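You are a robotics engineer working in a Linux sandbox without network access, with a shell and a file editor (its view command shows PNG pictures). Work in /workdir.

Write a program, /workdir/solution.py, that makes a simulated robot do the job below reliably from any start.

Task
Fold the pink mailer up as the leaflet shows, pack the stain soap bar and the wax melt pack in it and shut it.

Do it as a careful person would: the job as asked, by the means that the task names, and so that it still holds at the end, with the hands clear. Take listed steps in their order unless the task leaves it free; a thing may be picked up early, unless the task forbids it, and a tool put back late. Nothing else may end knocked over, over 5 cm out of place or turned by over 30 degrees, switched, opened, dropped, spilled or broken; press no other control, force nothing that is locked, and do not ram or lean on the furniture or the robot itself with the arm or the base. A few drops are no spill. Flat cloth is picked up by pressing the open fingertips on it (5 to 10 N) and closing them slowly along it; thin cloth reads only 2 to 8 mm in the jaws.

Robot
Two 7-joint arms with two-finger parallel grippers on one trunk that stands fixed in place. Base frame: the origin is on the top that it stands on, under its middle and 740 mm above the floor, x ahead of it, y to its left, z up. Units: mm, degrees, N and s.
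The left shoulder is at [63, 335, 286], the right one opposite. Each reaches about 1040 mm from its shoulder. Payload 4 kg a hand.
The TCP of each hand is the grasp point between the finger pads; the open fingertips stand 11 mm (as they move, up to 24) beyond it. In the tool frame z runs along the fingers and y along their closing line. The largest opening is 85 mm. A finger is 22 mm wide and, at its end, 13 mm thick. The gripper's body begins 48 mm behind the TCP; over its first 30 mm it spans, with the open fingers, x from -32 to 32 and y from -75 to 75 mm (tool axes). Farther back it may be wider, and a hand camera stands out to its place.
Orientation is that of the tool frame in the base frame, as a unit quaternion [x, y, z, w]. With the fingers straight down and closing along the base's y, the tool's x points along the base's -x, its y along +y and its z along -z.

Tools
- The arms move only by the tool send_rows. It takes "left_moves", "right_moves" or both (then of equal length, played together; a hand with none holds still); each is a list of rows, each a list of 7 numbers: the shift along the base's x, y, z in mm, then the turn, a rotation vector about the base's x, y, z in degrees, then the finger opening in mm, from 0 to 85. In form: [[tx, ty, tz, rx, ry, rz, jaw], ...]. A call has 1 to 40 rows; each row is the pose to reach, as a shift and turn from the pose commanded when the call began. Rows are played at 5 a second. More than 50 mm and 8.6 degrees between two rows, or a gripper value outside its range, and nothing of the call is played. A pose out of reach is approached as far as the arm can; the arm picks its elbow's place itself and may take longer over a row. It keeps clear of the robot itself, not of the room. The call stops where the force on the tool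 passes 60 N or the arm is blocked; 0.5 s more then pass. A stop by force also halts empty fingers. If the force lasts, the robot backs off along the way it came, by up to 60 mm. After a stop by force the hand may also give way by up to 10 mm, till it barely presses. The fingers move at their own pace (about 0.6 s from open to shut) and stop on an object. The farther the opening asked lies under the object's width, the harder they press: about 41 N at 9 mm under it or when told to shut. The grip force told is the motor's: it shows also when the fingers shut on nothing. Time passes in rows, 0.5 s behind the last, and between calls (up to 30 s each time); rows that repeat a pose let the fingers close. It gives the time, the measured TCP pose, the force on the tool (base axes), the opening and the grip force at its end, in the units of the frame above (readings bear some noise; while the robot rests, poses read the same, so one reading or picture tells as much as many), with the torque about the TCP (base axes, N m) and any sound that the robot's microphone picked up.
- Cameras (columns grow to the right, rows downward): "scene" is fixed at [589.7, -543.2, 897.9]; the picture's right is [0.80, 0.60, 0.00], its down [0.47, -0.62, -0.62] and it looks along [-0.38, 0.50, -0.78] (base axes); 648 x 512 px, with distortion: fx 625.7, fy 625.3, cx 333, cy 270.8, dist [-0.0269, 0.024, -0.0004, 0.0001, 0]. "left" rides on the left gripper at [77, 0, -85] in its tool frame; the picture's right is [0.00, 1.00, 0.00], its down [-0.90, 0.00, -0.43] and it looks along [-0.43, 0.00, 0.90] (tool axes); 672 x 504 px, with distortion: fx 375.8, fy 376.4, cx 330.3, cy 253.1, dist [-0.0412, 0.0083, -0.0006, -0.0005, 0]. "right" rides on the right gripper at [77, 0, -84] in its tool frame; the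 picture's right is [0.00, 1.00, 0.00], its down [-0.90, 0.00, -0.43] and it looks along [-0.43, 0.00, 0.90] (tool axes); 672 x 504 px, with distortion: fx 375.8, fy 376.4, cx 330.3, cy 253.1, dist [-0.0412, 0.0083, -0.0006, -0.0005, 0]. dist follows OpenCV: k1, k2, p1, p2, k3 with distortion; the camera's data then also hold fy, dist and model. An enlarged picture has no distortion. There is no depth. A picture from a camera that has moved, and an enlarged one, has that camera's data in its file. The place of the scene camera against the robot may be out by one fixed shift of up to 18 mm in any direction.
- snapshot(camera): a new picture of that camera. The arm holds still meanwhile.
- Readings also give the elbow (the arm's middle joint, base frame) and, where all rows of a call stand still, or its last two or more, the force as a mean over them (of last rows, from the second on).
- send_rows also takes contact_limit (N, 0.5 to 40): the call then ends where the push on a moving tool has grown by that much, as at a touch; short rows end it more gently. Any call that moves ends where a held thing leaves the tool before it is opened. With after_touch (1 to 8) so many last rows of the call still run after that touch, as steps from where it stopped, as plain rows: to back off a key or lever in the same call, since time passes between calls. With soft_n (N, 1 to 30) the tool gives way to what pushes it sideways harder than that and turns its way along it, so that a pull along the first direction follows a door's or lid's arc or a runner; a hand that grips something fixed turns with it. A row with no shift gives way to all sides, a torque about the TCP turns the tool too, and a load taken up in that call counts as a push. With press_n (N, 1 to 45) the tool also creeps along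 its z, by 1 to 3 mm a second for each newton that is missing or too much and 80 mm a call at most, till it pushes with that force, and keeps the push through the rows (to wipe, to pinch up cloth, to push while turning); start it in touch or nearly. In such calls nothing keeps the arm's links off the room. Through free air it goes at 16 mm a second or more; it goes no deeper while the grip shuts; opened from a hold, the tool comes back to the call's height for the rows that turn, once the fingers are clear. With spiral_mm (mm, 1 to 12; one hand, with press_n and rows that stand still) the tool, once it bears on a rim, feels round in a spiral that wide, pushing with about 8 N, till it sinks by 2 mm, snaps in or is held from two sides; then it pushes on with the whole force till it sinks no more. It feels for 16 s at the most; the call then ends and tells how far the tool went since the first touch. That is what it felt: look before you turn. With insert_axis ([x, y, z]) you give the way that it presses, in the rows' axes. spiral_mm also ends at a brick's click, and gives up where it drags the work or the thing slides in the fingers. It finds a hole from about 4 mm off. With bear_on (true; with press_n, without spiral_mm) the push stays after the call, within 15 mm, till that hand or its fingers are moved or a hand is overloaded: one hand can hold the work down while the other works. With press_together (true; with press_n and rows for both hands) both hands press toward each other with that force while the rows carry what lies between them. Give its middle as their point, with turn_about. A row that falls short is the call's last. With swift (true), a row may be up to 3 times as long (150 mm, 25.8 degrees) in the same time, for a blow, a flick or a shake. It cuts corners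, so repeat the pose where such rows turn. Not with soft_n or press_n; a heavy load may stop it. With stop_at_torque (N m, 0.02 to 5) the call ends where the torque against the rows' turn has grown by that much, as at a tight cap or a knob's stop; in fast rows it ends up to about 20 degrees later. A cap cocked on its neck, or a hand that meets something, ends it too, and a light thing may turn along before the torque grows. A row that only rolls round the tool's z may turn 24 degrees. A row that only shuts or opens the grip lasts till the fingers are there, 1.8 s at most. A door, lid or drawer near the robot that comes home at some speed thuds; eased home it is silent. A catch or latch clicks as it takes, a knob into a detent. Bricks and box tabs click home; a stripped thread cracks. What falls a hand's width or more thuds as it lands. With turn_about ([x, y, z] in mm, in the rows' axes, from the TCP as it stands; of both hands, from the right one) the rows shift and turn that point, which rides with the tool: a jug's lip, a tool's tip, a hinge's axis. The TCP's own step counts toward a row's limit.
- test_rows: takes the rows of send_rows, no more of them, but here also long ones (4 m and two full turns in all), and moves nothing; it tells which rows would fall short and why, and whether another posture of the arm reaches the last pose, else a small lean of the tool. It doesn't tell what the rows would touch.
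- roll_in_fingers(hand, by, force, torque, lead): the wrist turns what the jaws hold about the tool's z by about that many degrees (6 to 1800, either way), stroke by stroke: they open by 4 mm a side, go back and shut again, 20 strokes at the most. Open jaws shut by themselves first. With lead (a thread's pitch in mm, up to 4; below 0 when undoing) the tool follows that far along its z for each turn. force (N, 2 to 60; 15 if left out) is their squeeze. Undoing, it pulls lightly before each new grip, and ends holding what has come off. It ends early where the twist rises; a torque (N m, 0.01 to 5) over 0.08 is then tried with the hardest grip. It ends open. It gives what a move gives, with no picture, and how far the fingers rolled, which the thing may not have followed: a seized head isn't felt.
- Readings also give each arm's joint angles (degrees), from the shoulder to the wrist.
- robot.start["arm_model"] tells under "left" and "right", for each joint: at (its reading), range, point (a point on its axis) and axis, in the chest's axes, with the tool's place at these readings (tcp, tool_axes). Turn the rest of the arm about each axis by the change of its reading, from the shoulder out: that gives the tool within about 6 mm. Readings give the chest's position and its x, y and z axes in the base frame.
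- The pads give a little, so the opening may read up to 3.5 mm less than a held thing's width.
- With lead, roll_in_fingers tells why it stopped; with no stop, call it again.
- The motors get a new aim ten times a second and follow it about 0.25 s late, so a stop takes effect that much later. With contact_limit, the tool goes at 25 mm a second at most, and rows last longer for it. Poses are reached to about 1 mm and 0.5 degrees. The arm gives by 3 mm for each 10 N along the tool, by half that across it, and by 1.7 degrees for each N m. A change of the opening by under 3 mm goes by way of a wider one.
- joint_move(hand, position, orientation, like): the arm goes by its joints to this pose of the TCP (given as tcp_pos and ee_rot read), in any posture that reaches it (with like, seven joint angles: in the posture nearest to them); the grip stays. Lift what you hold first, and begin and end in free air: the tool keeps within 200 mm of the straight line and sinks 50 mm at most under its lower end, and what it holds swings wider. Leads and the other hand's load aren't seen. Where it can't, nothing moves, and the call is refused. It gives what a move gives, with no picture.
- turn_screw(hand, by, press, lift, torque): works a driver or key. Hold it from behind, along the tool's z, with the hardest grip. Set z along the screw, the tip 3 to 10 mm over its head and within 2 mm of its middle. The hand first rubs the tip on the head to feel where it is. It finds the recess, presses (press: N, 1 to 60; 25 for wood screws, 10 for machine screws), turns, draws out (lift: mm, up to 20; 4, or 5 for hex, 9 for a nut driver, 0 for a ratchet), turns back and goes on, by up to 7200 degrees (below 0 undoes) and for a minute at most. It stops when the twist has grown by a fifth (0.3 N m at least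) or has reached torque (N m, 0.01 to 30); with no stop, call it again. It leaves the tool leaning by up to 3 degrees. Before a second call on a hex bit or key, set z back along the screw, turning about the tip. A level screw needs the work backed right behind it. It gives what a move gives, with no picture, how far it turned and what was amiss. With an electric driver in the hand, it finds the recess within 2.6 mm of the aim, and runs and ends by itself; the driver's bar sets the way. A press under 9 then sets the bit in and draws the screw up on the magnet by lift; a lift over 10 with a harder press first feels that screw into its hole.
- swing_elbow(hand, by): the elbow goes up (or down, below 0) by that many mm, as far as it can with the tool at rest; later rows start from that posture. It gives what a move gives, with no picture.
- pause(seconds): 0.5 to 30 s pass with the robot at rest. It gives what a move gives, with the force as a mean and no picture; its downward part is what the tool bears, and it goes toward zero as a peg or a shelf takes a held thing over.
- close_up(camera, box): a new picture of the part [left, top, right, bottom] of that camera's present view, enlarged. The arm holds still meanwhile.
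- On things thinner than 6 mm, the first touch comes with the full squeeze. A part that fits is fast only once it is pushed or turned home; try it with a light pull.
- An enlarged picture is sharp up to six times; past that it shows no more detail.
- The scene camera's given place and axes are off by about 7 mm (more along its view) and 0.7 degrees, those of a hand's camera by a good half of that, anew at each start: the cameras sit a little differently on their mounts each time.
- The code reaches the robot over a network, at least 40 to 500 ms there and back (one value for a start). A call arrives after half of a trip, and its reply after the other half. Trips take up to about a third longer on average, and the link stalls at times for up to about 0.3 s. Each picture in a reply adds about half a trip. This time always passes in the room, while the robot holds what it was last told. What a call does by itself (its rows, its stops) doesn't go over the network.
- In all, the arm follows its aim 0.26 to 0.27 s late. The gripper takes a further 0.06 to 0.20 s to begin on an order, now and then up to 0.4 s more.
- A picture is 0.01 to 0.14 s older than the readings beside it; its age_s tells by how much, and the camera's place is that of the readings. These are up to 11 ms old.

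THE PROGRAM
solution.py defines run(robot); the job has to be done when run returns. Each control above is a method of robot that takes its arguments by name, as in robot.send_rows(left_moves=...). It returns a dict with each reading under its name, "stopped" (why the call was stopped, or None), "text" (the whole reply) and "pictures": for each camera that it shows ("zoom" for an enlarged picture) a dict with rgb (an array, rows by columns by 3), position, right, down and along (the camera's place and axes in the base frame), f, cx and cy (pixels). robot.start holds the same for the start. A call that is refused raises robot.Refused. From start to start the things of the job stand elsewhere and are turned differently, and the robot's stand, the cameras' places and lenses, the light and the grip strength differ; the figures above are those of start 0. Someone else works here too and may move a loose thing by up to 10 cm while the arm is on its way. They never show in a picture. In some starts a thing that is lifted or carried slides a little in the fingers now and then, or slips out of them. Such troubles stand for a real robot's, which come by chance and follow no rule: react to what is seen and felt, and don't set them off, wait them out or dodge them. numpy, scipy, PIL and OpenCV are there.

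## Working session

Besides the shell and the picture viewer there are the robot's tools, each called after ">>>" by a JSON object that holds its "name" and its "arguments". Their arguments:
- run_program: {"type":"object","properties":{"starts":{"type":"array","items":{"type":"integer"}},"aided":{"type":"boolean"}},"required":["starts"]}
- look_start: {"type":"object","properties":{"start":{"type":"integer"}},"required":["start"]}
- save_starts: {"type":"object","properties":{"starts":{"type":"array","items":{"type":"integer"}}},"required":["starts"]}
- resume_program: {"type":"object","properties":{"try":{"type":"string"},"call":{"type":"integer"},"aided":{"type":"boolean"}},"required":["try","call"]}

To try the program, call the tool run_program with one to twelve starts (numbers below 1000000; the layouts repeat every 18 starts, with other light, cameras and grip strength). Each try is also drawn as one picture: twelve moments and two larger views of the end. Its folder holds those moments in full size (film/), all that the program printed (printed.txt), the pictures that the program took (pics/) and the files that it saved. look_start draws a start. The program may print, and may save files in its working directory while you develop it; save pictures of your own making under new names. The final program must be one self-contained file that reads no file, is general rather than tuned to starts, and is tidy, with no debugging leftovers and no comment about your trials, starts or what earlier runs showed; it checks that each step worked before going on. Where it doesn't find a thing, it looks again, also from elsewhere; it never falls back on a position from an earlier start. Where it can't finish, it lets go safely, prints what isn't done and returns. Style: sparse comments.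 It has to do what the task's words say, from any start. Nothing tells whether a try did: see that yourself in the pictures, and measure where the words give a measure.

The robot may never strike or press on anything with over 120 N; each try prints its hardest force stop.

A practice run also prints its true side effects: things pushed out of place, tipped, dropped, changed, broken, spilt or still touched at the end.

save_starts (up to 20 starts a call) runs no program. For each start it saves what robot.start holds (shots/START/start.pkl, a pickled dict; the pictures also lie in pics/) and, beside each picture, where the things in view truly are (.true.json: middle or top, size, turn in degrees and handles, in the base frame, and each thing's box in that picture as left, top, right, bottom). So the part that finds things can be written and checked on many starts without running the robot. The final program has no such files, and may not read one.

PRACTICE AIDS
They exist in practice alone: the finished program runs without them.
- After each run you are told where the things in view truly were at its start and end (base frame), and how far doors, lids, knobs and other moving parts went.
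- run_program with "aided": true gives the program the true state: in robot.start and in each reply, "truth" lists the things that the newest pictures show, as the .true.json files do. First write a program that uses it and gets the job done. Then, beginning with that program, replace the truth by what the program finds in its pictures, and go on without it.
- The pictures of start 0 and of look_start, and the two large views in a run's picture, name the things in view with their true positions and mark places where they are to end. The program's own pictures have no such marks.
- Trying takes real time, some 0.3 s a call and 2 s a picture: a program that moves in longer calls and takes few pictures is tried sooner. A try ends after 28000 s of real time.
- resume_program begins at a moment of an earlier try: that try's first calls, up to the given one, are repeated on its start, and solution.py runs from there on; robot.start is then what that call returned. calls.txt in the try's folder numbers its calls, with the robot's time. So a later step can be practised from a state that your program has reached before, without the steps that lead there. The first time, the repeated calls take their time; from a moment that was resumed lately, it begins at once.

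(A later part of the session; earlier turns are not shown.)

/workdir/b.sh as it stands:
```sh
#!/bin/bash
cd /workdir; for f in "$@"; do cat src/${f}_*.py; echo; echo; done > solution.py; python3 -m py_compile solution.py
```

>>> {"name": "run_program", "arguments": {"starts": [19,21,24,25,29,30,32,33,35], "aided": true}}

```text
start 19: the program ran to its end; ended at 0 s after 0 calls; force stops 0; side effects: none; picture: runs/073_start19/film.png
truly, at the start (base frame, mm): pink mailer middle [183.0, -58.0, 2.0], turned -138.0 degrees; stain soap bar middle [220.0, -491.0, 10.0], turned 170.0 degrees; pink mailer inside top [185.0, -61.0, 3.0], turned -138.0 degrees; wax melt pack middle [11.0, 214.0, 10.0], turned -128.0 degrees; leaflet middle [537.0, -120.0, 133.0], turned -95.0 degrees; pink mailer left back ear middle [333.0, -44.0, 2.0], turned to 0.0 degrees (shut 90.0, open 0.0); pink mailer left lid wing middle [385.0, -119.0, 2.0], turned to 0.0 degrees (shut 90.0, open 0.0); pink mailer left outer wall middle [280.0, 29.0, 2.0], turned to -0.0 degrees (shut 90.0, open 0.0); pink mailer left wall top middle [306.0, 52.0, 2.0], turned to 0.0 degrees (shut 90.0, open 0.0); pink mailer left inner wall middle [332.0, 75.0, 2.0], turned to 0.0 degrees (shut 90.0, open 0.0); pink mailer back wall middle [243.0, -126.0, 2.0], turned to -0.0 degrees (shut 90.0, open 0.0); pink mailer lid middle [302.0, -192.0, 2.0], turned to -0.0 degrees (shut 90.0, open 0.0); pink mailer tuck flap middle [359.0, -256.0, 2.0], turned to -0.0 degrees (shut 90.0, open 0.0); pink mailer left front ear middle [214.0, 89.0, 2.0], turned to -0.0 degrees (shut 90.0, open 0.0); pink mailer front wall middle [123.0, 10.0, 2.0], turned to 0.0 degrees (shut 90.0, open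 0.0); pink mailer right lid wing middle [220.0, -266.0, 2.0], turned to 0.0 degrees (shut 90.0, open 0.0)
truly, at the end (base frame, mm): pink mailer middle [183.0, -58.0, 2.0], turned -138.0 degrees; stain soap bar middle [220.0, -491.0, 10.0], turned 170.0 degrees; pink mailer inside top [185.0, -61.0, 3.0], turned -138.0 degrees; wax melt pack middle [11.0, 214.0, 10.0], turned -128.0 degrees; leaflet middle [537.0, -120.0, 133.0], turned -95.0 degrees; pink mailer left back ear middle [333.0, -44.0, 2.0], turned to 0.0 degrees (shut 90.0, open 0.0); pink mailer left lid wing middle [385.0, -119.0, 2.0], turned to 0.0 degrees (shut 90.0, open 0.0); pink mailer left outer wall middle [280.0, 29.0, 2.0], turned to -0.0 degrees (shut 90.0, open 0.0); pink mailer left wall top middle [306.0, 52.0, 2.0], turned to 0.0 degrees (shut 90.0, open 0.0); pink mailer left inner wall middle [332.0, 75.0, 2.0], turned to 0.0 degrees (shut 90.0, open 0.0); pink mailer back wall middle [243.0, -126.0, 2.0], turned to -0.0 degrees (shut 90.0, open 0.0); pink mailer lid middle [302.0, -192.0, 2.0], turned to -0.0 degrees (shut 90.0, open 0.0); pink mailer tuck flap middle [359.0, -256.0, 2.0], turned to -0.0 degrees (shut 90.0, open 0.0); pink mailer left front ear middle [214.0, 89.0, 2.0], turned to -0.0 degrees (shut 90.0, open 0.0); pink mailer front wall middle [123.0, 10.0, 2.0], turned to 0.0 degrees (shut 90.0, open 0.0); pink mailer right lid wing middle [220.0, -266.0, 2.0], turned to 0.0 degrees (shut 90.0, open 0.0)
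truly, parts that move: pink mailer left back ear turns from 90 (shut) to 0 (open) degrees: 0 at the start, 0 to 0 on the way, 0 at the end; pink mailer left lid wing turns from 90 (shut) to 0 (open) degrees: 0 at the start, 0 to 0 on the way, 0 at the end; pink mailer left outer wall turns from 90 (shut) to 0 (open) degrees: -0 at the start, -0 to -0 on the way, -0 at the end; pink mailer left wall top turns from 90 (shut) to 0 (open) degrees: 0 at the start, 0 to 0 on the way, 0 at the end; pink mailer left inner wall turns from 90 (shut) to 0 (open) degrees: 0 at the start, 0 to 0 on the way, 0 at the end; pink mailer back wall turns from 90 (shut) to 0 (open) degrees: -0 at the start, -0 to -0 on the way, -0 at the end; pink mailer lid turns from 90 (shut) to 0 (open) degrees: -0 at the start, -0 to -0 on the way, -0 at the end; pink mailer tuck flap turns from 90 (shut) to 0 (open) degrees: -0 at the start, -0 to -0 on the way, -0 at the end
CRASH , ("left outer wall", -90), ("right outer wall", 90)) if n in t]
          ~~~~~~~^^^^^^^^^^^^^^
  File "solution.py", line 56, in bearing
    return np.degrees(np.arctan2(v[..., 1], v[..., 0]))
                                 ~^^^^^^^^
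TypeError: list indices must be integers or slices, not tuple

start 21: the program ran to its end; ended at 0 s after 0 calls; force stops 0; side effects: none; picture: runs/073_start21/film.png
truly, at the start (base frame, mm): pink mailer middle [207.0, 242.0, 2.0], turned 71.0 degrees; stain soap bar middle [213.0, 535.0, 10.0], turned 166.0 degrees; pink mailer inside top [203.0, 243.0, 3.0], turned 71.0 degrees; wax melt pack middle [90.0, -93.0, 10.0], turned -126.0 degrees; pink mailer left front ear middle [253.0, 98.0, 2.0], turned to -0.0 degrees (shut 90.0, open 0.0); pink mailer front wall middle [293.0, 213.0, 2.0], turned to 0.0 degrees (shut 90.0, open 0.0); pink mailer left wall top middle [155.0, 85.0, 2.0], turned to 0.0 degrees (shut 90.0, open 0.0); pink mailer left outer wall middle [166.0, 118.0, 2.0], turned to -0.0 degrees (shut 90.0, open 0.0); pink mailer left inner wall middle [144.0, 53.0, 2.0], turned to 0.0 degrees (shut 90.0, open 0.0); pink mailer right inner wall middle [271.0, 430.0, 2.0], turned to 0.0 degrees (shut 90.0, open 0.0); pink mailer right front ear middle [330.0, 328.0, 2.0], turned to -0.0 degrees (shut 90.0, open 0.0); pink mailer right wall top middle [260.0, 398.0, 2.0], turned to 0.0 degrees (shut 90.0, open 0.0); pink mailer right outer wall middle [249.0, 365.0, 2.0], turned to -0.0 degrees (shut 90.0, open 0.0); pink mailer left back ear middle [84.0, 155.0, 2.0], turned to 0.0 degrees (shut 90.0, open 0.0); pink mailer back wall middle [121.0, 270.0, 2.0], turned to -0.0 degrees (shut 90.0, open 0.0)
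truly, at the end (base frame, mm): pink mailer middle [207.0, 242.0, 2.0], turned 71.0 degrees; stain soap bar middle [213.0, 535.0, 10.0], turned 166.0 degrees; pink mailer inside top [203.0, 243.0, 3.0], turned 71.0 degrees; wax melt pack middle [90.0, -93.0, 10.0], turned -126.0 degrees; pink mailer left front ear middle [253.0, 98.0, 2.0], turned to -0.0 degrees (shut 90.0, open 0.0); pink mailer front wall middle [293.0, 213.0, 2.0], turned to 0.0 degrees (shut 90.0, open 0.0); pink mailer left wall top middle [155.0, 85.0, 2.0], turned to 0.0 degrees (shut 90.0, open 0.0); pink mailer left outer wall middle [166.0, 118.0, 2.0], turned to -0.0 degrees (shut 90.0, open 0.0); pink mailer left inner wall middle [144.0, 53.0, 2.0], turned to 0.0 degrees (shut 90.0, open 0.0); pink mailer right inner wall middle [271.0, 430.0, 2.0], turned to 0.0 degrees (shut 90.0, open 0.0); pink mailer right front ear middle [330.0, 328.0, 2.0], turned to -0.0 degrees (shut 90.0, open 0.0); pink mailer right wall top middle [260.0, 398.0, 2.0], turned to 0.0 degrees (shut 90.0, open 0.0); pink mailer right outer wall middle [249.0, 365.0, 2.0], turned to -0.0 degrees (shut 90.0, open 0.0); pink mailer left back ear middle [84.0, 155.0, 2.0], turned to 0.0 degrees (shut 90.0, open 0.0); pink mailer back wall middle [121.0, 270.0, 2.0], turned to -0.0 degrees (shut 90.0, open 0.0)
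truly, parts that move: pink mailer left front ear turns from 90 (shut) to 0 (open) degrees: -0 at the start, -0 to -0 on the way, -0 at the end; pink mailer front wall turns from 90 (shut) to 0 (open) degrees: 0 at the start, 0 to 0 on the way, 0 at the end; pink mailer left wall top turns from 90 (shut) to 0 (open) degrees: 0 at the start, 0 to 0 on the way, 0 at the end; pink mailer left outer wall turns from 90 (shut) to 0 (open) degrees: -0 at the start, -0 to -0 on the way, -0 at the end; pink mailer left inner wall turns from 90 (shut) to 0 (open) degrees: 0 at the start, 0 to 0 on the way, 0 at the end; pink mailer right inner wall turns from 90 (shut) to 0 (open) degrees: 0 at the start, 0 to 0 on the way, 0 at the end; pink mailer right front ear turns from 90 (shut) to 0 (open) degrees: -0 at the start, -0 to -0 on the way, -0 at the end; pink mailer right wall top turns from 90 (shut) to 0 (open) degrees: 0 at the start, 0 to 0 on the way, 0 at the end
CRASH , ("left outer wall", -90), ("right outer wall", 90)) if n in t]
          ~~~~~~~^^^^^^^^^^^^^^
  File "solution.py", line 56, in bearing
    return np.degrees(np.arctan2(v[..., 1], v[..., 0]))
                                 ~^^^^^^^^
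TypeError: list indices must be integers or slices, not tuple

start 24: the program ran to its end; ended at 0 s after 0 calls; force stops 0; side effects: none; picture: runs/073_start24/film.png
truly, at the start (base frame, mm): pink mailer middle [258.0, -432.0, 2.0], turned -47.0 degrees; stain soap bar middle [497.0, -503.0, 10.0], turned 24.0 degrees; pink mailer inside top [261.0, -429.0, 3.0], turned -47.0 degrees; wax melt pack middle [120.0, -111.0, 10.0], turned 130.0 degrees; leaflet middle [583.0, -130.0, 133.0], turned -38.0 degrees; pink mailer right inner wall middle [394.0, -577.0, 2.0], turned to 0.0 degrees (shut 90.0, open 0.0); pink mailer right back ear middle [406.0, -459.0, 2.0], turned to 0.0 degrees (shut 90.0, open 0.0); pink mailer right wall top middle [371.0, -552.0, 2.0], turned to 0.0 degrees (shut 90.0, open 0.0); pink mailer right lid wing middle [465.0, -389.0, 2.0], turned to 0.0 degrees (shut 90.0, open 0.0); pink mailer right outer wall middle [347.0, -526.0, 2.0], turned to -0.0 degrees (shut 90.0, open 0.0); pink mailer tuck flap middle [451.0, -250.0, 2.0], turned to -0.0 degrees (shut 90.0, open 0.0); pink mailer left lid wing middle [314.0, -228.0, 2.0], turned to 0.0 degrees (shut 90.0, open 0.0); pink mailer right front ear middle [276.0, -581.0, 2.0], turned to -0.0 degrees (shut 90.0, open 0.0); pink mailer lid middle [389.0, -309.0, 2.0], turned to -0.0 degrees (shut 90.0, open 0.0); pink mailer back wall middle [324.0, -369.0, 2.0], turned to -0.0 degrees (shut 90.0, open 0.0); pink mailer left back ear middle [240.0, -282.0, 2.0], turned to 0.0 degrees (shut 90.0, open 0.0)
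truly, at the end (base frame, mm): pink mailer middle [258.0, -432.0, 2.0], turned -47.0 degrees; stain soap bar middle [497.0, -503.0, 10.0], turned 24.0 degrees; pink mailer inside top [261.0, -429.0, 3.0], turned -47.0 degrees; wax melt pack middle [120.0, -111.0, 10.0], turned 130.0 degrees; leaflet middle [583.0, -130.0, 133.0], turned -38.0 degrees; pink mailer right inner wall middle [394.0, -577.0, 2.0], turned to 0.0 degrees (shut 90.0, open 0.0); pink mailer right back ear middle [406.0, -459.0, 2.0], turned to 0.0 degrees (shut 90.0, open 0.0); pink mailer right wall top middle [371.0, -552.0, 2.0], turned to 0.0 degrees (shut 90.0, open 0.0); pink mailer right lid wing middle [465.0, -389.0, 2.0], turned to 0.0 degrees (shut 90.0, open 0.0); pink mailer right outer wall middle [347.0, -526.0, 2.0], turned to -0.0 degrees (shut 90.0, open 0.0); pink mailer tuck flap middle [451.0, -250.0, 2.0], turned to -0.0 degrees (shut 90.0, open 0.0); pink mailer left lid wing middle [314.0, -228.0, 2.0], turned to 0.0 degrees (shut 90.0, open 0.0); pink mailer right front ear middle [276.0, -581.0, 2.0], turned to -0.0 degrees (shut 90.0, open 0.0); pink mailer lid middle [389.0, -309.0, 2.0], turned to -0.0 degrees (shut 90.0, open 0.0); pink mailer back wall middle [324.0, -369.0, 2.0], turned to -0.0 degrees (shut 90.0, open 0.0); pink mailer left back ear middle [240.0, -282.0, 2.0], turned to 0.0 degrees (shut 90.0, open 0.0)
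truly, parts that move: pink mailer right inner wall turns from 90 (shut) to 0 (open) degrees: 0 at the start, 0 to 0 on the way, 0 at the end; pink mailer right back ear turns from 90 (shut) to 0 (open) degrees: 0 at the start, 0 to 0 on the way, 0 at the end; pink mailer right wall top turns from 90 (shut) to 0 (open) degrees: 0 at the start, 0 to 0 on the way, 0 at the end; pink mailer right lid wing turns from 90 (shut) to 0 (open) degrees: 0 at the start, 0 to 0 on the way, 0 at the end; pink mailer right outer wall turns from 90 (shut) to 0 (open) degrees: -0 at the start, -0 to -0 on the way, -0 at the end; pink mailer tuck flap turns from 90 (shut) to 0 (open) degrees: -0 at the start, -0 to -0 on the way, -0 at the end; pink mailer left lid wing turns from 90 (shut) to 0 (open) degrees: 0 at the start, 0 to 0 on the way, 0 at the end; pink mailer right front ear turns from 90 (shut) to 0 (open) degrees: -0 at the start, -0 to -0 on the way, -0 at the end
CRASH , ("left outer wall", -90), ("right outer wall", 90)) if n in t]
          ~~~~~~~^^^^^^^^^^^^^^
  File "solution.py", line 56, in bearing
    return np.degrees(np.arctan2(v[..., 1], v[..., 0]))
                                 ~^^^^^^^^
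TypeError: list indices must be integers or slices, not tuple

start 25: the program ran to its end; ended at 0 s after 0 calls; force stops 0; side effects: none; picture: runs/073_start25/film.png
truly, at the start (base frame, mm): pink mailer middle [45.0, 167.0, 2.0], turned -93.0 degrees; stain soap bar middle [143.0, -221.0, 10.0], turned -158.0 degrees; pink mailer inside top [49.0, 167.0, 3.0], turned -93.0 degrees; wax melt pack middle [239.0, 470.0, 10.0], turned -9.0 degrees; pen pot middle [530.0, 750.0, 49.0], turned -82.0 degrees; leaflet middle [435.0, 266.0, 133.0], turned -88.0 degrees; pink mailer tuck flap middle [310.0, 154.0, 2.0], turned to -0.0 degrees (shut 90.0, open 0.0); pink mailer right lid wing middle [220.0, 48.0, 2.0], turned to 0.0 degrees (shut 90.0, open 0.0); pink mailer lid middle [225.0, 158.0, 2.0], turned to -0.0 degrees (shut 90.0, open 0.0); pink mailer right back ear middle [128.0, 42.0, 2.0], turned to 0.0 degrees (shut 90.0, open 0.0); pink mailer back wall middle [136.0, 163.0, 2.0], turned to -0.0 degrees (shut 90.0, open 0.0); pink mailer left lid wing middle [231.0, 268.0, 2.0], turned to 0.0 degrees (shut 90.0, open 0.0); pink mailer right outer wall middle [39.0, 37.0, 2.0], turned to -0.0 degrees (shut 90.0, open 0.0); pink mailer right wall top middle [37.0, 2.0, 2.0], turned to 0.0 degrees (shut 90.0, open 0.0)
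truly, at the end (base frame, mm): pink mailer middle [45.0, 167.0, 2.0], turned -93.0 degrees; stain soap bar middle [143.0, -221.0, 10.0], turned -158.0 degrees; pink mailer inside top [49.0, 167.0, 3.0], turned -93.0 degrees; wax melt pack middle [239.0, 470.0, 10.0], turned -9.0 degrees; pen pot middle [530.0, 750.0, 49.0], turned -82.0 degrees; leaflet middle [435.0, 266.0, 133.0], turned -88.0 degrees; pink mailer tuck flap middle [310.0, 154.0, 2.0], turned to -0.0 degrees (shut 90.0, open 0.0); pink mailer right lid wing middle [220.0, 48.0, 2.0], turned to 0.0 degrees (shut 90.0, open 0.0); pink mailer lid middle [225.0, 158.0, 2.0], turned to -0.0 degrees (shut 90.0, open 0.0); pink mailer right back ear middle [128.0, 42.0, 2.0], turned to 0.0 degrees (shut 90.0, open 0.0); pink mailer back wall middle [136.0, 163.0, 2.0], turned to -0.0 degrees (shut 90.0, open 0.0); pink mailer left lid wing middle [231.0, 268.0, 2.0], turned to 0.0 degrees (shut 90.0, open 0.0); pink mailer right outer wall middle [39.0, 37.0, 2.0], turned to -0.0 degrees (shut 90.0, open 0.0); pink mailer right wall top middle [37.0, 2.0, 2.0], turned to 0.0 degrees (shut 90.0, open 0.0)
truly, parts that move: pink mailer tuck flap turns from 90 (shut) to 0 (open) degrees: -0 at the start, -0 to -0 on the way, -0 at the end; pink mailer right lid wing turns from 90 (shut) to 0 (open) degrees: 0 at the start, 0 to 0 on the way, 0 at the end; pink mailer lid turns from 90 (shut) to 0 (open) degrees: -0 at the start, -0 to -0 on the way, -0 at the end; pink mailer right back ear turns from 90 (shut) to 0 (open) degrees: 0 at the start, 0 to 0 on the way, 0 at the end; pink mailer back wall turns from 90 (shut) to 0 (open) degrees: -0 at the start, -0 to -0 on the way, -0 at the end; pink mailer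 left lid wing turns from 90 (shut) to 0 (open) degrees: 0 at the start, 0 to 0 on the way, 0 at the end; pink mailer right outer wall turns from 90 (shut) to 0 (open) degrees: -0 at the start, -0 to -0 on the way, -0 at the end; pink mailer right wall top turns from 90 (shut) to 0 (open) degrees: 0 at the start, 0 to 0 on the way, 0 at the end
CRASH , ("left outer wall", -90), ("right outer wall", 90)) if n in t]
          ~~~~~~~^^^^^^^^^^^^^^
  File "solution.py", line 56, in bearing
    return np.degrees(np.arctan2(v[..., 1], v[..., 0]))
                                 ~^^^^^^^^
TypeError: list indices must be integers or slices, not tuple

start 29: the program ran to its end; ended at 0 s after 0 calls; force stops 0; side effects: none; picture: runs/073_start29/film.png
truly, at the start (base frame, mm): pink mailer middle [505.0, 193.0, 2.0], turned 56.0 degrees; stain soap bar middle [678.0, 457.0, 10.0], turned 158.0 degrees; pink mailer inside top [502.0, 195.0, 3.0], turned 56.0 degrees; wax melt pack middle [310.0, -65.0, 10.0], turned 175.0 degrees; pink mailer right lid wing middle [418.0, 385.0, 2.0], turned to 0.0 degrees (shut 90.0, open 0.0); leaflet middle [300.0, 555.0, 133.0], turned 42.0 degrees; pink mailer right back ear middle [500.0, 343.0, 2.0], turned to 0.0 degrees (shut 90.0, open 0.0); pink mailer left inner wall middle [393.0, 28.0, 2.0], turned to 0.0 degrees (shut 90.0, open 0.0); pink mailer left wall top middle [412.0, 57.0, 2.0], turned to 0.0 degrees (shut 90.0, open 0.0); pink mailer left outer wall middle [432.0, 85.0, 2.0], turned to -0.0 degrees (shut 90.0, open 0.0); pink mailer right wall top middle [598.0, 329.0, 2.0], turned to 0.0 degrees (shut 90.0, open 0.0); pink mailer right inner wall middle [617.0, 357.0, 2.0], turned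 to 0.0 degrees (shut 90.0, open 0.0); pink mailer right outer wall middle [578.0, 300.0, 2.0], turned to -0.0 degrees (shut 90.0, open 0.0); pink mailer left front ear middle [511.0, 42.0, 2.0], turned to -0.0 degrees (shut 90.0, open 0.0); pink mailer lid middle [357.0, 294.0, 2.0], turned to -0.0 degrees (shut 90.0, open 0.0); pink mailer back wall middle [430.0, 244.0, 2.0], turned to -0.0 degrees (shut 90.0, open 0.0)
truly, at the end (base frame, mm): pink mailer middle [505.0, 193.0, 2.0], turned 56.0 degrees; stain soap bar middle [678.0, 457.0, 10.0], turned 158.0 degrees; pink mailer inside top [502.0, 195.0, 3.0], turned 56.0 degrees; wax melt pack middle [310.0, -65.0, 10.0], turned 175.0 degrees; pink mailer right lid wing middle [418.0, 385.0, 2.0], turned to 0.0 degrees (shut 90.0, open 0.0); leaflet middle [300.0, 555.0, 133.0], turned 42.0 degrees; pink mailer right back ear middle [500.0, 343.0, 2.0], turned to 0.0 degrees (shut 90.0, open 0.0); pink mailer left inner wall middle [393.0, 28.0, 2.0], turned to 0.0 degrees (shut 90.0, open 0.0); pink mailer left wall top middle [412.0, 57.0, 2.0], turned to 0.0 degrees (shut 90.0, open 0.0); pink mailer left outer wall middle [432.0, 85.0, 2.0], turned to -0.0 degrees (shut 90.0, open 0.0); pink mailer right wall top middle [598.0, 329.0, 2.0], turned to 0.0 degrees (shut 90.0, open 0.0); pink mailer right inner wall middle [617.0, 357.0, 2.0], turned to 0.0 degrees (shut 90.0, open 0.0); pink mailer right outer wall middle [578.0, 300.0, 2.0], turned to -0.0 degrees (shut 90.0, open 0.0); pink mailer left front ear middle [511.0, 42.0, 2.0], turned to -0.0 degrees (shut 90.0, open 0.0); pink mailer lid middle [357.0, 294.0, 2.0], turned to -0.0 degrees (shut 90.0, open 0.0); pink mailer back wall middle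 [430.0, 244.0, 2.0], turned to -0.0 degrees (shut 90.0, open 0.0)
truly, parts that move: pink mailer right lid wing turns from 90 (shut) to 0 (open) degrees: 0 at the start, 0 to 0 on the way, 0 at the end; pink mailer right back ear turns from 90 (shut) to 0 (open) degrees: 0 at the start, 0 to 0 on the way, 0 at the end; pink mailer left inner wall turns from 90 (shut) to 0 (open) degrees: 0 at the start, 0 to 0 on the way, 0 at the end; pink mailer left wall top turns from 90 (shut) to 0 (open) degrees: 0 at the start, 0 to 0 on the way, 0 at the end; pink mailer left outer wall turns from 90 (shut) to 0 (open) degrees: -0 at the start, -0 to -0 on the way, -0 at the end; pink mailer right wall top turns from 90 (shut) to 0 (open) degrees: 0 at the start, 0 to 0 on the way, 0 at the end; pink mailer right inner wall turns from 90 (shut) to 0 (open) degrees: 0 at the start, 0 to 0 on the way, 0 at the end; pink mailer right outer wall turns from 90 (shut) to 0 (open) degrees: -0 at the start, -0 to -0 on the way, -0 at the end
CRASH , ("left outer wall", -90), ("right outer wall", 90)) if n in t]
          ~~~~~~~^^^^^^^^^^^^^^
  File "solution.py", line 56, in bearing
    return np.degrees(np.arctan2(v[..., 1], v[..., 0]))
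                                 ~^^^^^^^^
TypeError: list indices must be integers or slices, not tuple

start 30: the program ran to its end; ended at 0 s after 0 calls; force stops 0; side effects: none; picture: runs/073_start30/film.png
truly, at the start (base frame, mm): pink mailer middle [192.0, -179.0, 2.0], turned 73.0 degrees; stain soap bar middle [110.0, 158.0, 10.0], turned 162.0 degrees; pink mailer inside top [189.0, -178.0, 3.0], turned 73.0 degrees; wax melt pack middle [33.0, -548.0, 10.0], turned 13.0 degrees; pink mailer right front ear middle [312.0, -89.0, 2.0], turned to -0.0 degrees (shut 90.0, open 0.0); pink mailer right inner wall middle [249.0, 12.0, 2.0], turned to 0.0 degrees (shut 90.0, open 0.0); pink mailer right wall top middle [239.0, -21.0, 2.0], turned to 0.0 degrees (shut 90.0, open 0.0); pink mailer right outer wall middle [230.0, -55.0, 2.0], turned to -0.0 degrees (shut 90.0, open 0.0); pink mailer front wall middle [279.0, -205.0, 2.0], turned to 0.0 degrees (shut 90.0, open 0.0); pink mailer right back ear middle [142.0, -38.0, 2.0], turned to 0.0 degrees (shut 90.0, open 0.0); pink mailer back wall middle [106.0, -153.0, 2.0], turned to -0.0 degrees (shut 90.0, open 0.0); pink mailer left front ear middle [243.0, -321.0, 2.0], turned to -0.0 degrees (shut 90.0, open 0.0); pink mailer right lid wing middle [51.0, -22.0, 2.0], turned to 0.0 degrees (shut 90.0, open 0.0); pink mailer left outer wall middle [155.0, -304.0, 2.0], turned to -0.0 degrees (shut 90.0, open 0.0); pink mailer left inner wall middle [136.0, -370.0, 2.0], turned to 0.0 degrees (shut 90.0, open 0.0); pink mailer left wall top middle [146.0, -337.0, 2.0], turned to 0.0 degrees (shut 90.0, open 0.0)
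truly, at the end (base frame, mm): pink mailer middle [192.0, -179.0, 2.0], turned 73.0 degrees; stain soap bar middle [110.0, 158.0, 10.0], turned 162.0 degrees; pink mailer inside top [189.0, -178.0, 3.0], turned 73.0 degrees; wax melt pack middle [33.0, -548.0, 10.0], turned 13.0 degrees; pink mailer right front ear middle [312.0, -89.0, 2.0], turned to -0.0 degrees (shut 90.0, open 0.0); pink mailer right inner wall middle [249.0, 12.0, 2.0], turned to 0.0 degrees (shut 90.0, open 0.0); pink mailer right wall top middle [239.0, -21.0, 2.0], turned to 0.0 degrees (shut 90.0, open 0.0); pink mailer right outer wall middle [230.0, -55.0, 2.0], turned to -0.0 degrees (shut 90.0, open 0.0); pink mailer front wall middle [279.0, -205.0, 2.0], turned to 0.0 degrees (shut 90.0, open 0.0); pink mailer right back ear middle [142.0, -38.0, 2.0], turned to 0.0 degrees (shut 90.0, open 0.0); pink mailer back wall middle [106.0, -153.0, 2.0], turned to -0.0 degrees (shut 90.0, open 0.0); pink mailer left front ear middle [243.0, -321.0, 2.0], turned to -0.0 degrees (shut 90.0, open 0.0); pink mailer right lid wing middle [51.0, -22.0, 2.0], turned to 0.0 degrees (shut 90.0, open 0.0); pink mailer left outer wall middle [155.0, -304.0, 2.0], turned to -0.0 degrees (shut 90.0, open 0.0); pink mailer left inner wall middle [136.0, -370.0, 2.0], turned to 0.0 degrees (shut 90.0, open 0.0); pink mailer left wall top middle [146.0, -337.0, 2.0], turned to 0.0 degrees (shut 90.0, open 0.0)
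truly, parts that move: pink mailer right front ear turns from 90 (shut) to 0 (open) degrees: -0 at the start, -0 to -0 on the way, -0 at the end; pink mailer right inner wall turns from 90 (shut) to 0 (open) degrees: 0 at the start, 0 to 0 on the way, 0 at the end; pink mailer right wall top turns from 90 (shut) to 0 (open) degrees: 0 at the start, 0 to 0 on the way, 0 at the end; pink mailer right outer wall turns from 90 (shut) to 0 (open) degrees: -0 at the start, -0 to -0 on the way, -0 at the end; pink mailer front wall turns from 90 (shut) to 0 (open) degrees: 0 at the start, 0 to 0 on the way, 0 at the end; pink mailer right back ear turns from 90 (shut) to 0 (open) degrees: 0 at the start, 0 to 0 on the way, 0 at the end; pink mailer back wall turns from 90 (shut) to 0 (open) degrees: -0 at the start, -0 to -0 on the way, -0 at the end; pink mailer left front ear turns from 90 (shut) to 0 (open) degrees: -0 at the start, -0 to -0 on the way, -0 at the end
CRASH , ("left outer wall", -90), ("right outer wall", 90)) if n in t]
          ~~~~~~~^^^^^^^^^^^^^^
  File "solution.py", line 56, in bearing
    return np.degrees(np.arctan2(v[..., 1], v[..., 0]))
                                 ~^^^^^^^^
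TypeError: list indices must be integers or slices, not tuple

start 32: the program ran to its end; ended at 0 s after 0 calls; force stops 0; side effects: none; picture: runs/073_start32/film.png
truly, at the start (base frame, mm): pink mailer middle [385.0, 150.0, 2.0], turned 6.0 degrees; stain soap bar middle [656.0, 527.0, 10.0], turned 117.0 degrees; pink mailer inside top [385.0, 154.0, 3.0], turned 6.0 degrees; wax melt pack middle [176.0, -29.0, 10.0], turned 12.0 degrees; leaflet middle [302.0, 579.0, 133.0], turned 34.0 degrees; pink mailer front wall middle [396.0, 61.0, 2.0], turned to 0.0 degrees (shut 90.0, open 0.0); pink mailer left front ear middle [275.0, 48.0, 2.0], turned to -0.0 degrees (shut 90.0, open 0.0); pink mailer right front ear middle [516.0, 75.0, 2.0], turned to -0.0 degrees (shut 90.0, open 0.0); pink mailer tuck flap middle [356.0, 413.0, 2.0], turned to -0.0 degrees (shut 90.0, open 0.0); pink mailer left outer wall middle [256.0, 136.0, 2.0], turned to -0.0 degrees (shut 90.0, open 0.0); pink mailer left wall top middle [222.0, 132.0, 2.0], turned to 0.0 degrees (shut 90.0, open 0.0); pink mailer right outer wall middle [515.0, 165.0, 2.0], turned to -0.0 degrees (shut 90.0, open 0.0); pink mailer left inner wall middle [188.0, 128.0, 2.0], turned to 0.0 degrees (shut 90.0, open 0.0); pink mailer right lid wing middle [475.0, 342.0, 2.0], turned to 0.0 degrees (shut 90.0, open 0.0); pink mailer back wall middle [375.0, 240.0, 2.0], turned to -0.0 degrees (shut 90.0, open 0.0); pink mailer right wall top middle [549.0, 169.0, 2.0], turned to 0.0 degrees (shut 90.0, open 0.0)
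truly, at the end (base frame, mm): pink mailer middle [385.0, 150.0, 2.0], turned 6.0 degrees; stain soap bar middle [656.0, 527.0, 10.0], turned 117.0 degrees; pink mailer inside top [385.0, 154.0, 3.0], turned 6.0 degrees; wax melt pack middle [176.0, -29.0, 10.0], turned 12.0 degrees; leaflet middle [302.0, 579.0, 133.0], turned 34.0 degrees; pink mailer front wall middle [396.0, 61.0, 2.0], turned to 0.0 degrees (shut 90.0, open 0.0); pink mailer left front ear middle [275.0, 48.0, 2.0], turned to -0.0 degrees (shut 90.0, open 0.0); pink mailer right front ear middle [516.0, 75.0, 2.0], turned to -0.0 degrees (shut 90.0, open 0.0); pink mailer tuck flap middle [356.0, 413.0, 2.0], turned to -0.0 degrees (shut 90.0, open 0.0); pink mailer left outer wall middle [256.0, 136.0, 2.0], turned to -0.0 degrees (shut 90.0, open 0.0); pink mailer left wall top middle [222.0, 132.0, 2.0], turned to 0.0 degrees (shut 90.0, open 0.0); pink mailer right outer wall middle [515.0, 165.0, 2.0], turned to -0.0 degrees (shut 90.0, open 0.0); pink mailer left inner wall middle [188.0, 128.0, 2.0], turned to 0.0 degrees (shut 90.0, open 0.0); pink mailer right lid wing middle [475.0, 342.0, 2.0], turned to 0.0 degrees (shut 90.0, open 0.0); pink mailer back wall middle [375.0, 240.0, 2.0], turned to -0.0 degrees (shut 90.0, open 0.0); pink mailer right wall top middle [549.0, 169.0, 2.0], turned to 0.0 degrees (shut 90.0, open 0.0)
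truly, parts that move: pink mailer front wall turns from 90 (shut) to 0 (open) degrees: 0 at the start, 0 to 0 on the way, 0 at the end; pink mailer left front ear turns from 90 (shut) to 0 (open) degrees: -0 at the start, -0 to -0 on the way, -0 at the end; pink mailer right front ear turns from 90 (shut) to 0 (open) degrees: -0 at the start, -0 to -0 on the way, -0 at the end; pink mailer tuck flap turns from 90 (shut) to 0 (open) degrees: -0 at the start, -0 to -0 on the way, -0 at the end; pink mailer left outer wall turns from 90 (shut) to 0 (open) degrees: -0 at the start, -0 to -0 on the way, -0 at the end; pink mailer left wall top turns from 90 (shut) to 0 (open) degrees: 0 at the start, 0 to 0 on the way, 0 at the end; pink mailer right outer wall turns from 90 (shut) to 0 (open) degrees: -0 at the start, -0 to -0 on the way, -0 at the end; pink mailer left inner wall turns from 90 (shut) to 0 (open) degrees: 0 at the start, 0 to 0 on the way, 0 at the end
CRASH , ("left outer wall", -90), ("right outer wall", 90)) if n in t]
          ~~~~~~~^^^^^^^^^^^^^^
  File "solution.py", line 56, in bearing
    return np.degrees(np.arctan2(v[..., 1], v[..., 0]))
                                 ~^^^^^^^^
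TypeError: list indices must be integers or slices, not tuple

start 33: the program ran to its end; ended at 0 s after 0 calls; force stops 0; side effects: none; picture: runs/073_start33/film.png
truly, at the start (base frame, mm): pink mailer middle [216.0, -235.0, 2.0], turned 76.0 degrees; stain soap bar middle [263.0, 157.0, 10.0], turned 77.0 degrees; pink mailer inside top [212.0, -234.0, 3.0], turned 76.0 degrees; wax melt pack middle [119.0, -629.0, 10.0], turned -144.0 degrees; pink mailer right front ear middle [332.0, -139.0, 2.0], turned to -0.0 degrees (shut 90.0, open 0.0); pink mailer right inner wall middle [264.0, -42.0, 2.0], turned to 0.0 degrees (shut 90.0, open 0.0); pink mailer right wall top middle [256.0, -75.0, 2.0], turned to 0.0 degrees (shut 90.0, open 0.0); pink mailer front wall middle [304.0, -257.0, 2.0], turned to 0.0 degrees (shut 90.0, open 0.0); pink mailer right outer wall middle [248.0, -109.0, 2.0], turned to -0.0 degrees (shut 90.0, open 0.0); pen pot middle [-280.0, -800.0, 49.0], turned 98.0 degrees
truly, at the end (base frame, mm): pink mailer middle [216.0, -235.0, 2.0], turned 76.0 degrees; stain soap bar middle [263.0, 157.0, 10.0], turned 77.0 degrees; pink mailer inside top [212.0, -234.0, 3.0], turned 76.0 degrees; wax melt pack middle [119.0, -629.0, 10.0], turned -144.0 degrees; pink mailer right front ear middle [332.0, -139.0, 2.0], turned to -0.0 degrees (shut 90.0, open 0.0); pink mailer right inner wall middle [264.0, -42.0, 2.0], turned to 0.0 degrees (shut 90.0, open 0.0); pink mailer right wall top middle [256.0, -75.0, 2.0], turned to 0.0 degrees (shut 90.0, open 0.0); pink mailer front wall middle [304.0, -257.0, 2.0], turned to 0.0 degrees (shut 90.0, open 0.0); pink mailer right outer wall middle [248.0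, -109.0, 2.0], turned to -0.0 degrees (shut 90.0, open 0.0); pen pot middle [-280.0, -800.0, 49.0], turned 98.0 degrees
truly, parts that move: pink mailer right front ear turns from 90 (shut) to 0 (open) degrees: -0 at the start, -0 to -0 on the way, -0 at the end; pink mailer right inner wall turns from 90 (shut) to 0 (open) degrees: 0 at the start, 0 to 0 on the way, 0 at the end; pink mailer right wall top turns from 90 (shut) to 0 (open) degrees: 0 at the start, 0 to 0 on the way, 0 at the end; pink mailer front wall turns from 90 (shut) to 0 (open) degrees: 0 at the start, 0 to 0 on the way, 0 at the end; pink mailer right outer wall turns from 90 (shut) to 0 (open) degrees: -0 at the start, -0 to -0 on the way, -0 at the end
CRASH , ("left outer wall", -90), ("right outer wall", 90)) if n in t]
          ~~~~~~~^^^^^^^^^^^^^^
  File "solution.py", line 56, in bearing
    return np.degrees(np.arctan2(v[..., 1], v[..., 0]))
                                 ~^^^^^^^^
TypeError: list indices must be integers or slices, not tuple

start 35: the program ran to its end; ended at 21 s after 9 calls; force stops 0; side effects: none; picture: runs/073_start35/film.png
truly, at the start (base frame, mm): pink mailer middle [56.0, -164.0, 2.0], turned -89.0 degrees; stain soap bar middle [229.0, -372.0, 10.0], turned 148.0 degrees; pink mailer inside top [60.0, -164.0, 3.0], turned -89.0 degrees; wax melt pack middle [190.0, 110.0, 10.0], turned 89.0 degrees; leaflet middle [528.0, -122.0, 133.0], turned -97.0 degrees; pink mailer tuck flap middle [321.0, -158.0, 2.0], turned to -0.0 degrees (shut 90.0, open 0.0); pink mailer right lid wing middle [238.0, -270.0, 2.0], turned to 0.0 degrees (shut 90.0, open 0.0); pink mailer left lid wing middle [234.0, -50.0, 2.0], turned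 to 0.0 degrees (shut 90.0, open 0.0); pink mailer lid middle [235.0, -160.0, 2.0], turned to -0.0 degrees (shut 90.0, open 0.0); pink mailer right back ear middle [148.0, -283.0, 2.0], turned to 0.0 degrees (shut 90.0, open 0.0)
truly, at the end (base frame, mm): pink mailer middle [56.0, -164.0, 2.0], turned -89.0 degrees; stain soap bar middle [229.0, -372.0, 10.0], turned 148.0 degrees; pink mailer inside top [60.0, -164.0, 3.0], turned -89.0 degrees; wax melt pack middle [190.0, 110.0, 10.0], turned 89.0 degrees; leaflet middle [528.0, -122.0, 133.0], turned -97.0 degrees; pink mailer right lid wing middle [238.0, -270.0, 2.0], turned to 0.0 degrees (shut 90.0, open 0.0); pink mailer tuck flap middle [321.0, -158.0, 2.0], turned to -0.0 degrees (shut 90.0, open 0.0); pink mailer lid middle [235.0, -160.0, 2.0], turned to -0.0 degrees (shut 90.0, open 0.0); pink mailer right back ear middle [148.0, -283.0, 2.0], turned to 0.0 degrees (shut 90.0, open 0.0); pink mailer back wall middle [147.0, -162.0, 2.0], turned to -0.0 degrees (shut 90.0, open 0.0); pink mailer left lid wing middle [234.0, -50.0, 2.0], turned to 0.0 degrees (shut 90.0, open 0.0); pen pot middle [580.0, 400.0, 49.0], turned -82.0 degrees; pink mailer right outer wall middle [59.0, -294.0, 2.0], turned to -0.0 degrees (shut 90.0, open 0.0); pink mailer right wall top middle [59.0, -328.0, 2.0], turned to 0.0 degrees (shut 90.0, open 0.0); pink mailer right inner wall middle [60.0, -363.0, 2.0], turned to 0.0 degrees (shut 90.0, open 0.0)
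truly, parts that move: pink mailer tuck flap turns from 90 (shut) to 0 (open) degrees: -0 at the start, -0 to -0 on the way, -0 at the end; pink mailer right lid wing turns from 90 (shut) to 0 (open) degrees: 0 at the start, 0 to 0 on the way, 0 at the end; pink mailer left lid wing turns from 90 (shut) to 0 (open) degrees: 0 at the start, 0 to 0 on the way, 0 at the end; pink mailer lid turns from 90 (shut) to 0 (open) degrees: -0 at the start, -0 to -0 on the way, -0 at the end; pink mailer right back ear turns from 90 (shut) to 0 (open) degrees: 0 at the start, 0 to 0 on the way, 0 at the end; pink mailer back wall turns from 90 (shut) to 0 (open) degrees: -0 at the start, -0 to -0 on the way, -0 at the end; pink mailer right outer wall turns from 90 (shut) to 0 (open) degrees: -0 at the start, -0 to -0 on the way, -0 at the end; pink mailer right wall top turns from 90 (shut) to 0 (open) degrees: 0 at the start, 0 to 0 on the way, 0 at the end
CRASH , ("left outer wall", -90), ("right outer wall", 90)) if n in t]
          ~~~~~~~^^^^^^^^^^^^^^
  File "solution.py", line 56, in bearing
    return np.degrees(np.arctan2(v[..., 1], v[..., 0]))
                                 ~^^^^^^^^
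TypeError: list indices must be integers or slices, not tuple
```

```bash
cd /workdir; sed -i 's/    return np.degrees(np.arctan2(v\[..., 1\], v\[..., 0\]))/    v = np.asarray(v)\n    return np.degrees(np.arctan2(v[..., 1], v[..., 0]))/' src/a_core.py; ./b.sh a w y; rm -rf runs/073*
```

```text
(no output)
```

>>> {"name": "run_program", "arguments": {"starts": [25], "aided": true}}

```text
start 25: the program ran to its end; ended at 68 s after 39 calls; force stops 0; side effects: none; picture: runs/074_start25/film.png
truly, at the start (base frame, mm): pink mailer middle [45.0, 167.0, 2.0], turned -93.0 degrees; stain soap bar middle [143.0, -221.0, 10.0], turned -158.0 degrees; pink mailer inside top [49.0, 167.0, 3.0], turned -93.0 degrees; wax melt pack middle [239.0, 470.0, 10.0], turned -9.0 degrees; pen pot middle [530.0, 750.0, 49.0], turned -82.0 degrees; leaflet middle [435.0, 266.0, 133.0], turned -88.0 degrees; pink mailer tuck flap middle [310.0, 154.0, 2.0], turned to -0.0 degrees (shut 90.0, open 0.0); pink mailer right lid wing middle [220.0, 48.0, 2.0], turned to 0.0 degrees (shut 90.0, open 0.0); pink mailer lid middle [225.0, 158.0, 2.0], turned to -0.0 degrees (shut 90.0, open 0.0); pink mailer right back ear middle [128.0, 42.0, 2.0], turned to 0.0 degrees (shut 90.0, open 0.0); pink mailer back wall middle [136.0, 163.0, 2.0], turned to -0.0 degrees (shut 90.0, open 0.0); pink mailer left lid wing middle [231.0, 268.0, 2.0], turned to 0.0 degrees (shut 90.0, open 0.0); pink mailer right outer wall middle [39.0, 37.0, 2.0], turned to -0.0 degrees (shut 90.0, open 0.0); pink mailer right wall top middle [37.0, 2.0, 2.0], turned to 0.0 degrees (shut 90.0, open 0.0)
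truly, at the end (base frame, mm): pink mailer middle [45.0, 167.0, 2.0], turned -93.0 degrees; stain soap bar middle [143.0, -221.0, 10.0], turned -158.0 degrees; pink mailer inside top [49.0, 167.0, 3.0], turned -93.0 degrees; wax melt pack middle [239.0, 470.0, 10.0], turned -9.0 degrees; leaflet middle [435.0, 266.0, 133.0], turned -88.0 degrees; pink mailer right lid wing middle [220.0, 48.0, 2.0], turned to 0.0 degrees (shut 90.0, open 0.0); pink mailer right back ear middle [128.0, 42.0, 2.0], turned to 0.0 degrees (shut 90.0, open 0.0); pink mailer lid middle [225.0, 158.0, 2.0], turned to -0.0 degrees (shut 90.0, open 0.0); pink mailer right wall top middle [37.0, 2.0, 2.0], turned to 0.0 degrees (shut 90.0, open 0.0); pink mailer right outer wall middle [39.0, 37.0, 2.0], turned to -0.0 degrees (shut 90.0, open 0.0); pink mailer back wall middle [136.0, 163.0, 2.0], turned to -0.0 degrees (shut 90.0, open 0.0); pink mailer right inner wall middle [35.0, -32.0, 2.0], turned to 0.0 degrees (shut 90.0, open 0.0); pink mailer tuck flap middle [310.0, 154.0, 2.0], turned to -0.0 degrees (shut 90.0, open 0.0); pink mailer left lid wing middle [231.0, 268.0, 2.0], turned to 0.0 degrees (shut 90.0, open 0.0); pink mailer right front ear middle [-50.0, 51.0, 2.0], turned to -0.0 degrees (shut 90.0, open 0.0); pink mailer left back ear middle [141.0, 284.0, 2.0], turned to 0.0 degrees (shut 90.0, open 0.0)
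truly, parts that move: pink mailer tuck flap turns from 90 (shut) to 0 (open) degrees: -0 at the start, -0 to -0 on the way, -0 at the end; pink mailer right lid wing turns from 90 (shut) to 0 (open) degrees: 0 at the start, 0 to 0 on the way, 0 at the end; pink mailer lid turns from 90 (shut) to 0 (open) degrees: -0 at the start, -0 to -0 on the way, -0 at the end; pink mailer right back ear turns from 90 (shut) to 0 (open) degrees: 0 at the start, 0 to 0 on the way, 0 at the end; pink mailer back wall turns from 90 (shut) to 0 (open) degrees: -0 at the start, -0 to -0 on the way, -0 at the end; pink mailer left lid wing turns from 90 (shut) to 0 (open) degrees: 0 at the start, 0 to 0 on the way, 0 at the end; pink mailer right outer wall turns from 90 (shut) to 0 (open) degrees: -0 at the start, -0 to -0 on the way, -0 at the end; pink mailer right wall top turns from 90 (shut) to 0 (open) degrees: 0 at the start, 0 to 0 on the way, 0 at the end
CRASH ne 291, in travel
    require(not trouble, f"a hand did not get to its place ({trouble})")
    ~~~~~~~^^^^^^^^^^^^^^^^^^^^^^^^^^^^^^^^^^^^^^^^^^^^^^^^^^^^^^^^^^^^^
  File "solution.py", line 25, in require
    raise Failed(otherwise)
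<run_path>.Failed: a hand did not get to its place (out of reach)
```

```bash
cd /workdir; head -40 runs/074_start25/log.txt | cut -c1-260
```

```text
#1 t2 l tip[-466,369,381] e[-1.9,-1.6,1.2] F[0.1,-0.1,0.4] w85.3 q[-22,23,25,64,-9,95,-135] 
#1 t2 r tip[122,337,379] e[0.9,0.3,-0.7] F[0.1,0.2,0.4] w85.3 q[50,23,3,62,-1,95,132] 
#4 t4 l tip[-415,371,381] e[-1.2,-2.1,0.6] F[0.4,0.0,0.4] w85.3 q[-16,18,24,70,-7,93,-142] 
#4 t4 r tip[171,340,380] e[0.6,-0.1,-0.1] F[-0.3,0.1,0.5] w85.3 q[46,17,3,70,-1,92,136] 
#9 t20 l tip[-149,317,380] e[0.5,-0.8,-0.2] F[0.1,-0.2,-0.3] w85.3 q[-7,0,-12,91,0,89,111] 
#9 t20 r tip[450,349,379] e[0.7,-0.3,-0.7] F[-0.0,-0.1,-0.2] w85.3 q[24,-1,19,92,0,89,110] 
#12 t22 l tip[-169,271,379] e[-0.2,-0.5,-1.1] F[0.8,-1.1,0.4] w85.3 q[-9,-6,-9,97,-1,89,116] 
#12 t22 r tip[474,303,379] e[0.8,-2.1,-0.7] F[-0.2,-0.9,-1.3] w85.3 q[29,-8,23,98,3,89,110] 
#16 t27 l tip[-150,317,379] e[-0.3,-0.9,-0.9] F[0.2,0.1,0.1] w85.3 q[-10,0,-15,91,0,89,1] 
#16 t27 r tip[449,349,380] e[-0.3,-0.1,-0.2] F[0.1,0.3,0.1] w85.3 q[21,-1,16,92,0,89,0] 
#19 t29 l tip[-198,320,380] e[1.4,-0.3,-0.3] F[-0.3,0.3,0.2] w85.3 q[-14,0,-11,91,0,89,10] 
#19 t29 r tip[399,340,378] e[-0.9,-0.9,-1.6] F[-0.2,-0.3,0.1] w85.3 q[25,0,11,92,0,89,-8] 
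#23 t34 l tip[-150,317,379] e[0.0,-0.7,-0.6] F[0.3,0.3,-0.3] w85.3 q[-9,0,-14,91,0,89,-109] 
#23 t34 r tip[450,348,380] e[1.1,-0.9,-0.2] F[0.4,0.2,-0.3] w85.3 q[18,-1,13,92,0,89,-109] 
#26 t36 l tip[-135,269,380] e[0.2,-1.2,0.4] F[-0.4,0.2,-0.7] w85.3 q[-14,-7,-19,97,-2,90,-109] 
#26 t36 r tip[440,299,380] e[-0.2,-0.7,-0.2] F[-0.1,-0.0,0.1] w85.3 q[20,-7,10,98,1,89,-115] 
#30 t41 l tip[117,86,289] e[-1.8,-0.2,-0.6] F[0.3,-0.3,-0.4] w85.3 q[17,0,-59,108,0,72,-98] 
#32 t46 l tip[118,86,290] e[-0.3,0.0,-0.1] F[-0.1,0.3,0.0] w85.3 q[17,1,-59,108,0,72,1] 
#34 t50 l tip[119,86,290] e[0.6,-0.0,0.1] F[0.1,0.3,-0.2] w85.3 q[17,1,-60,107,1,72,100] 
#37 t63 l tip[-135,270,380] e[-0.2,0.6,0.4] F[-0.2,0.5,0.0] w85.3 q[-99,-35,-55,96,-29,104,-62] 
#38 t67 r tip[152,169,316] e[125.2,57.5,26.3] F[-0.3,-1.4,0.7] w85.3 q[52,9,-17,93,3,78,-106] 
    ['right hand out of reach, approached as far as the arm can: row 14 (row 14: the arm would meet the other arm; short by 15.0 mm and 2.0 degrees)']
#39 t68 r tip[152,169,317] e[125.6,57.8,26.6] F[-0.1,-0.5,-1.5] w85.3 q[51,9,-17,94,2,78,-106] 
    ['right hand out of reach, approached as far as the arm can: row 2 (row 2: the arm would meet the other arm; short by 35.0 mm and 5.0 degrees)']
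Traceback (most recent call last):
  File "solution.py", line 477, in run
    if best: g.travel({h: best[1]}, 300, rest=1); shot(f"p3{k}", [h])
             ~~~~~~~~^^^^^^^^^^^^^^^^^^^^^^^^^^^
  File "solution.py", line 291, in travel
    require(not trouble, f"a hand did not get to its place ({trouble})")
    ~~~~~~~^^^^^^^^^^^^^^^^^^^^^^^^^^^^^^^^^^^^^^^^^^^^^^^^^^^^^^^^^^^^^
  File "solution.py", line 25, in require
    raise Failed(otherwise)
<run_path>.Failed: a hand did not get to its place (out of reach)
```

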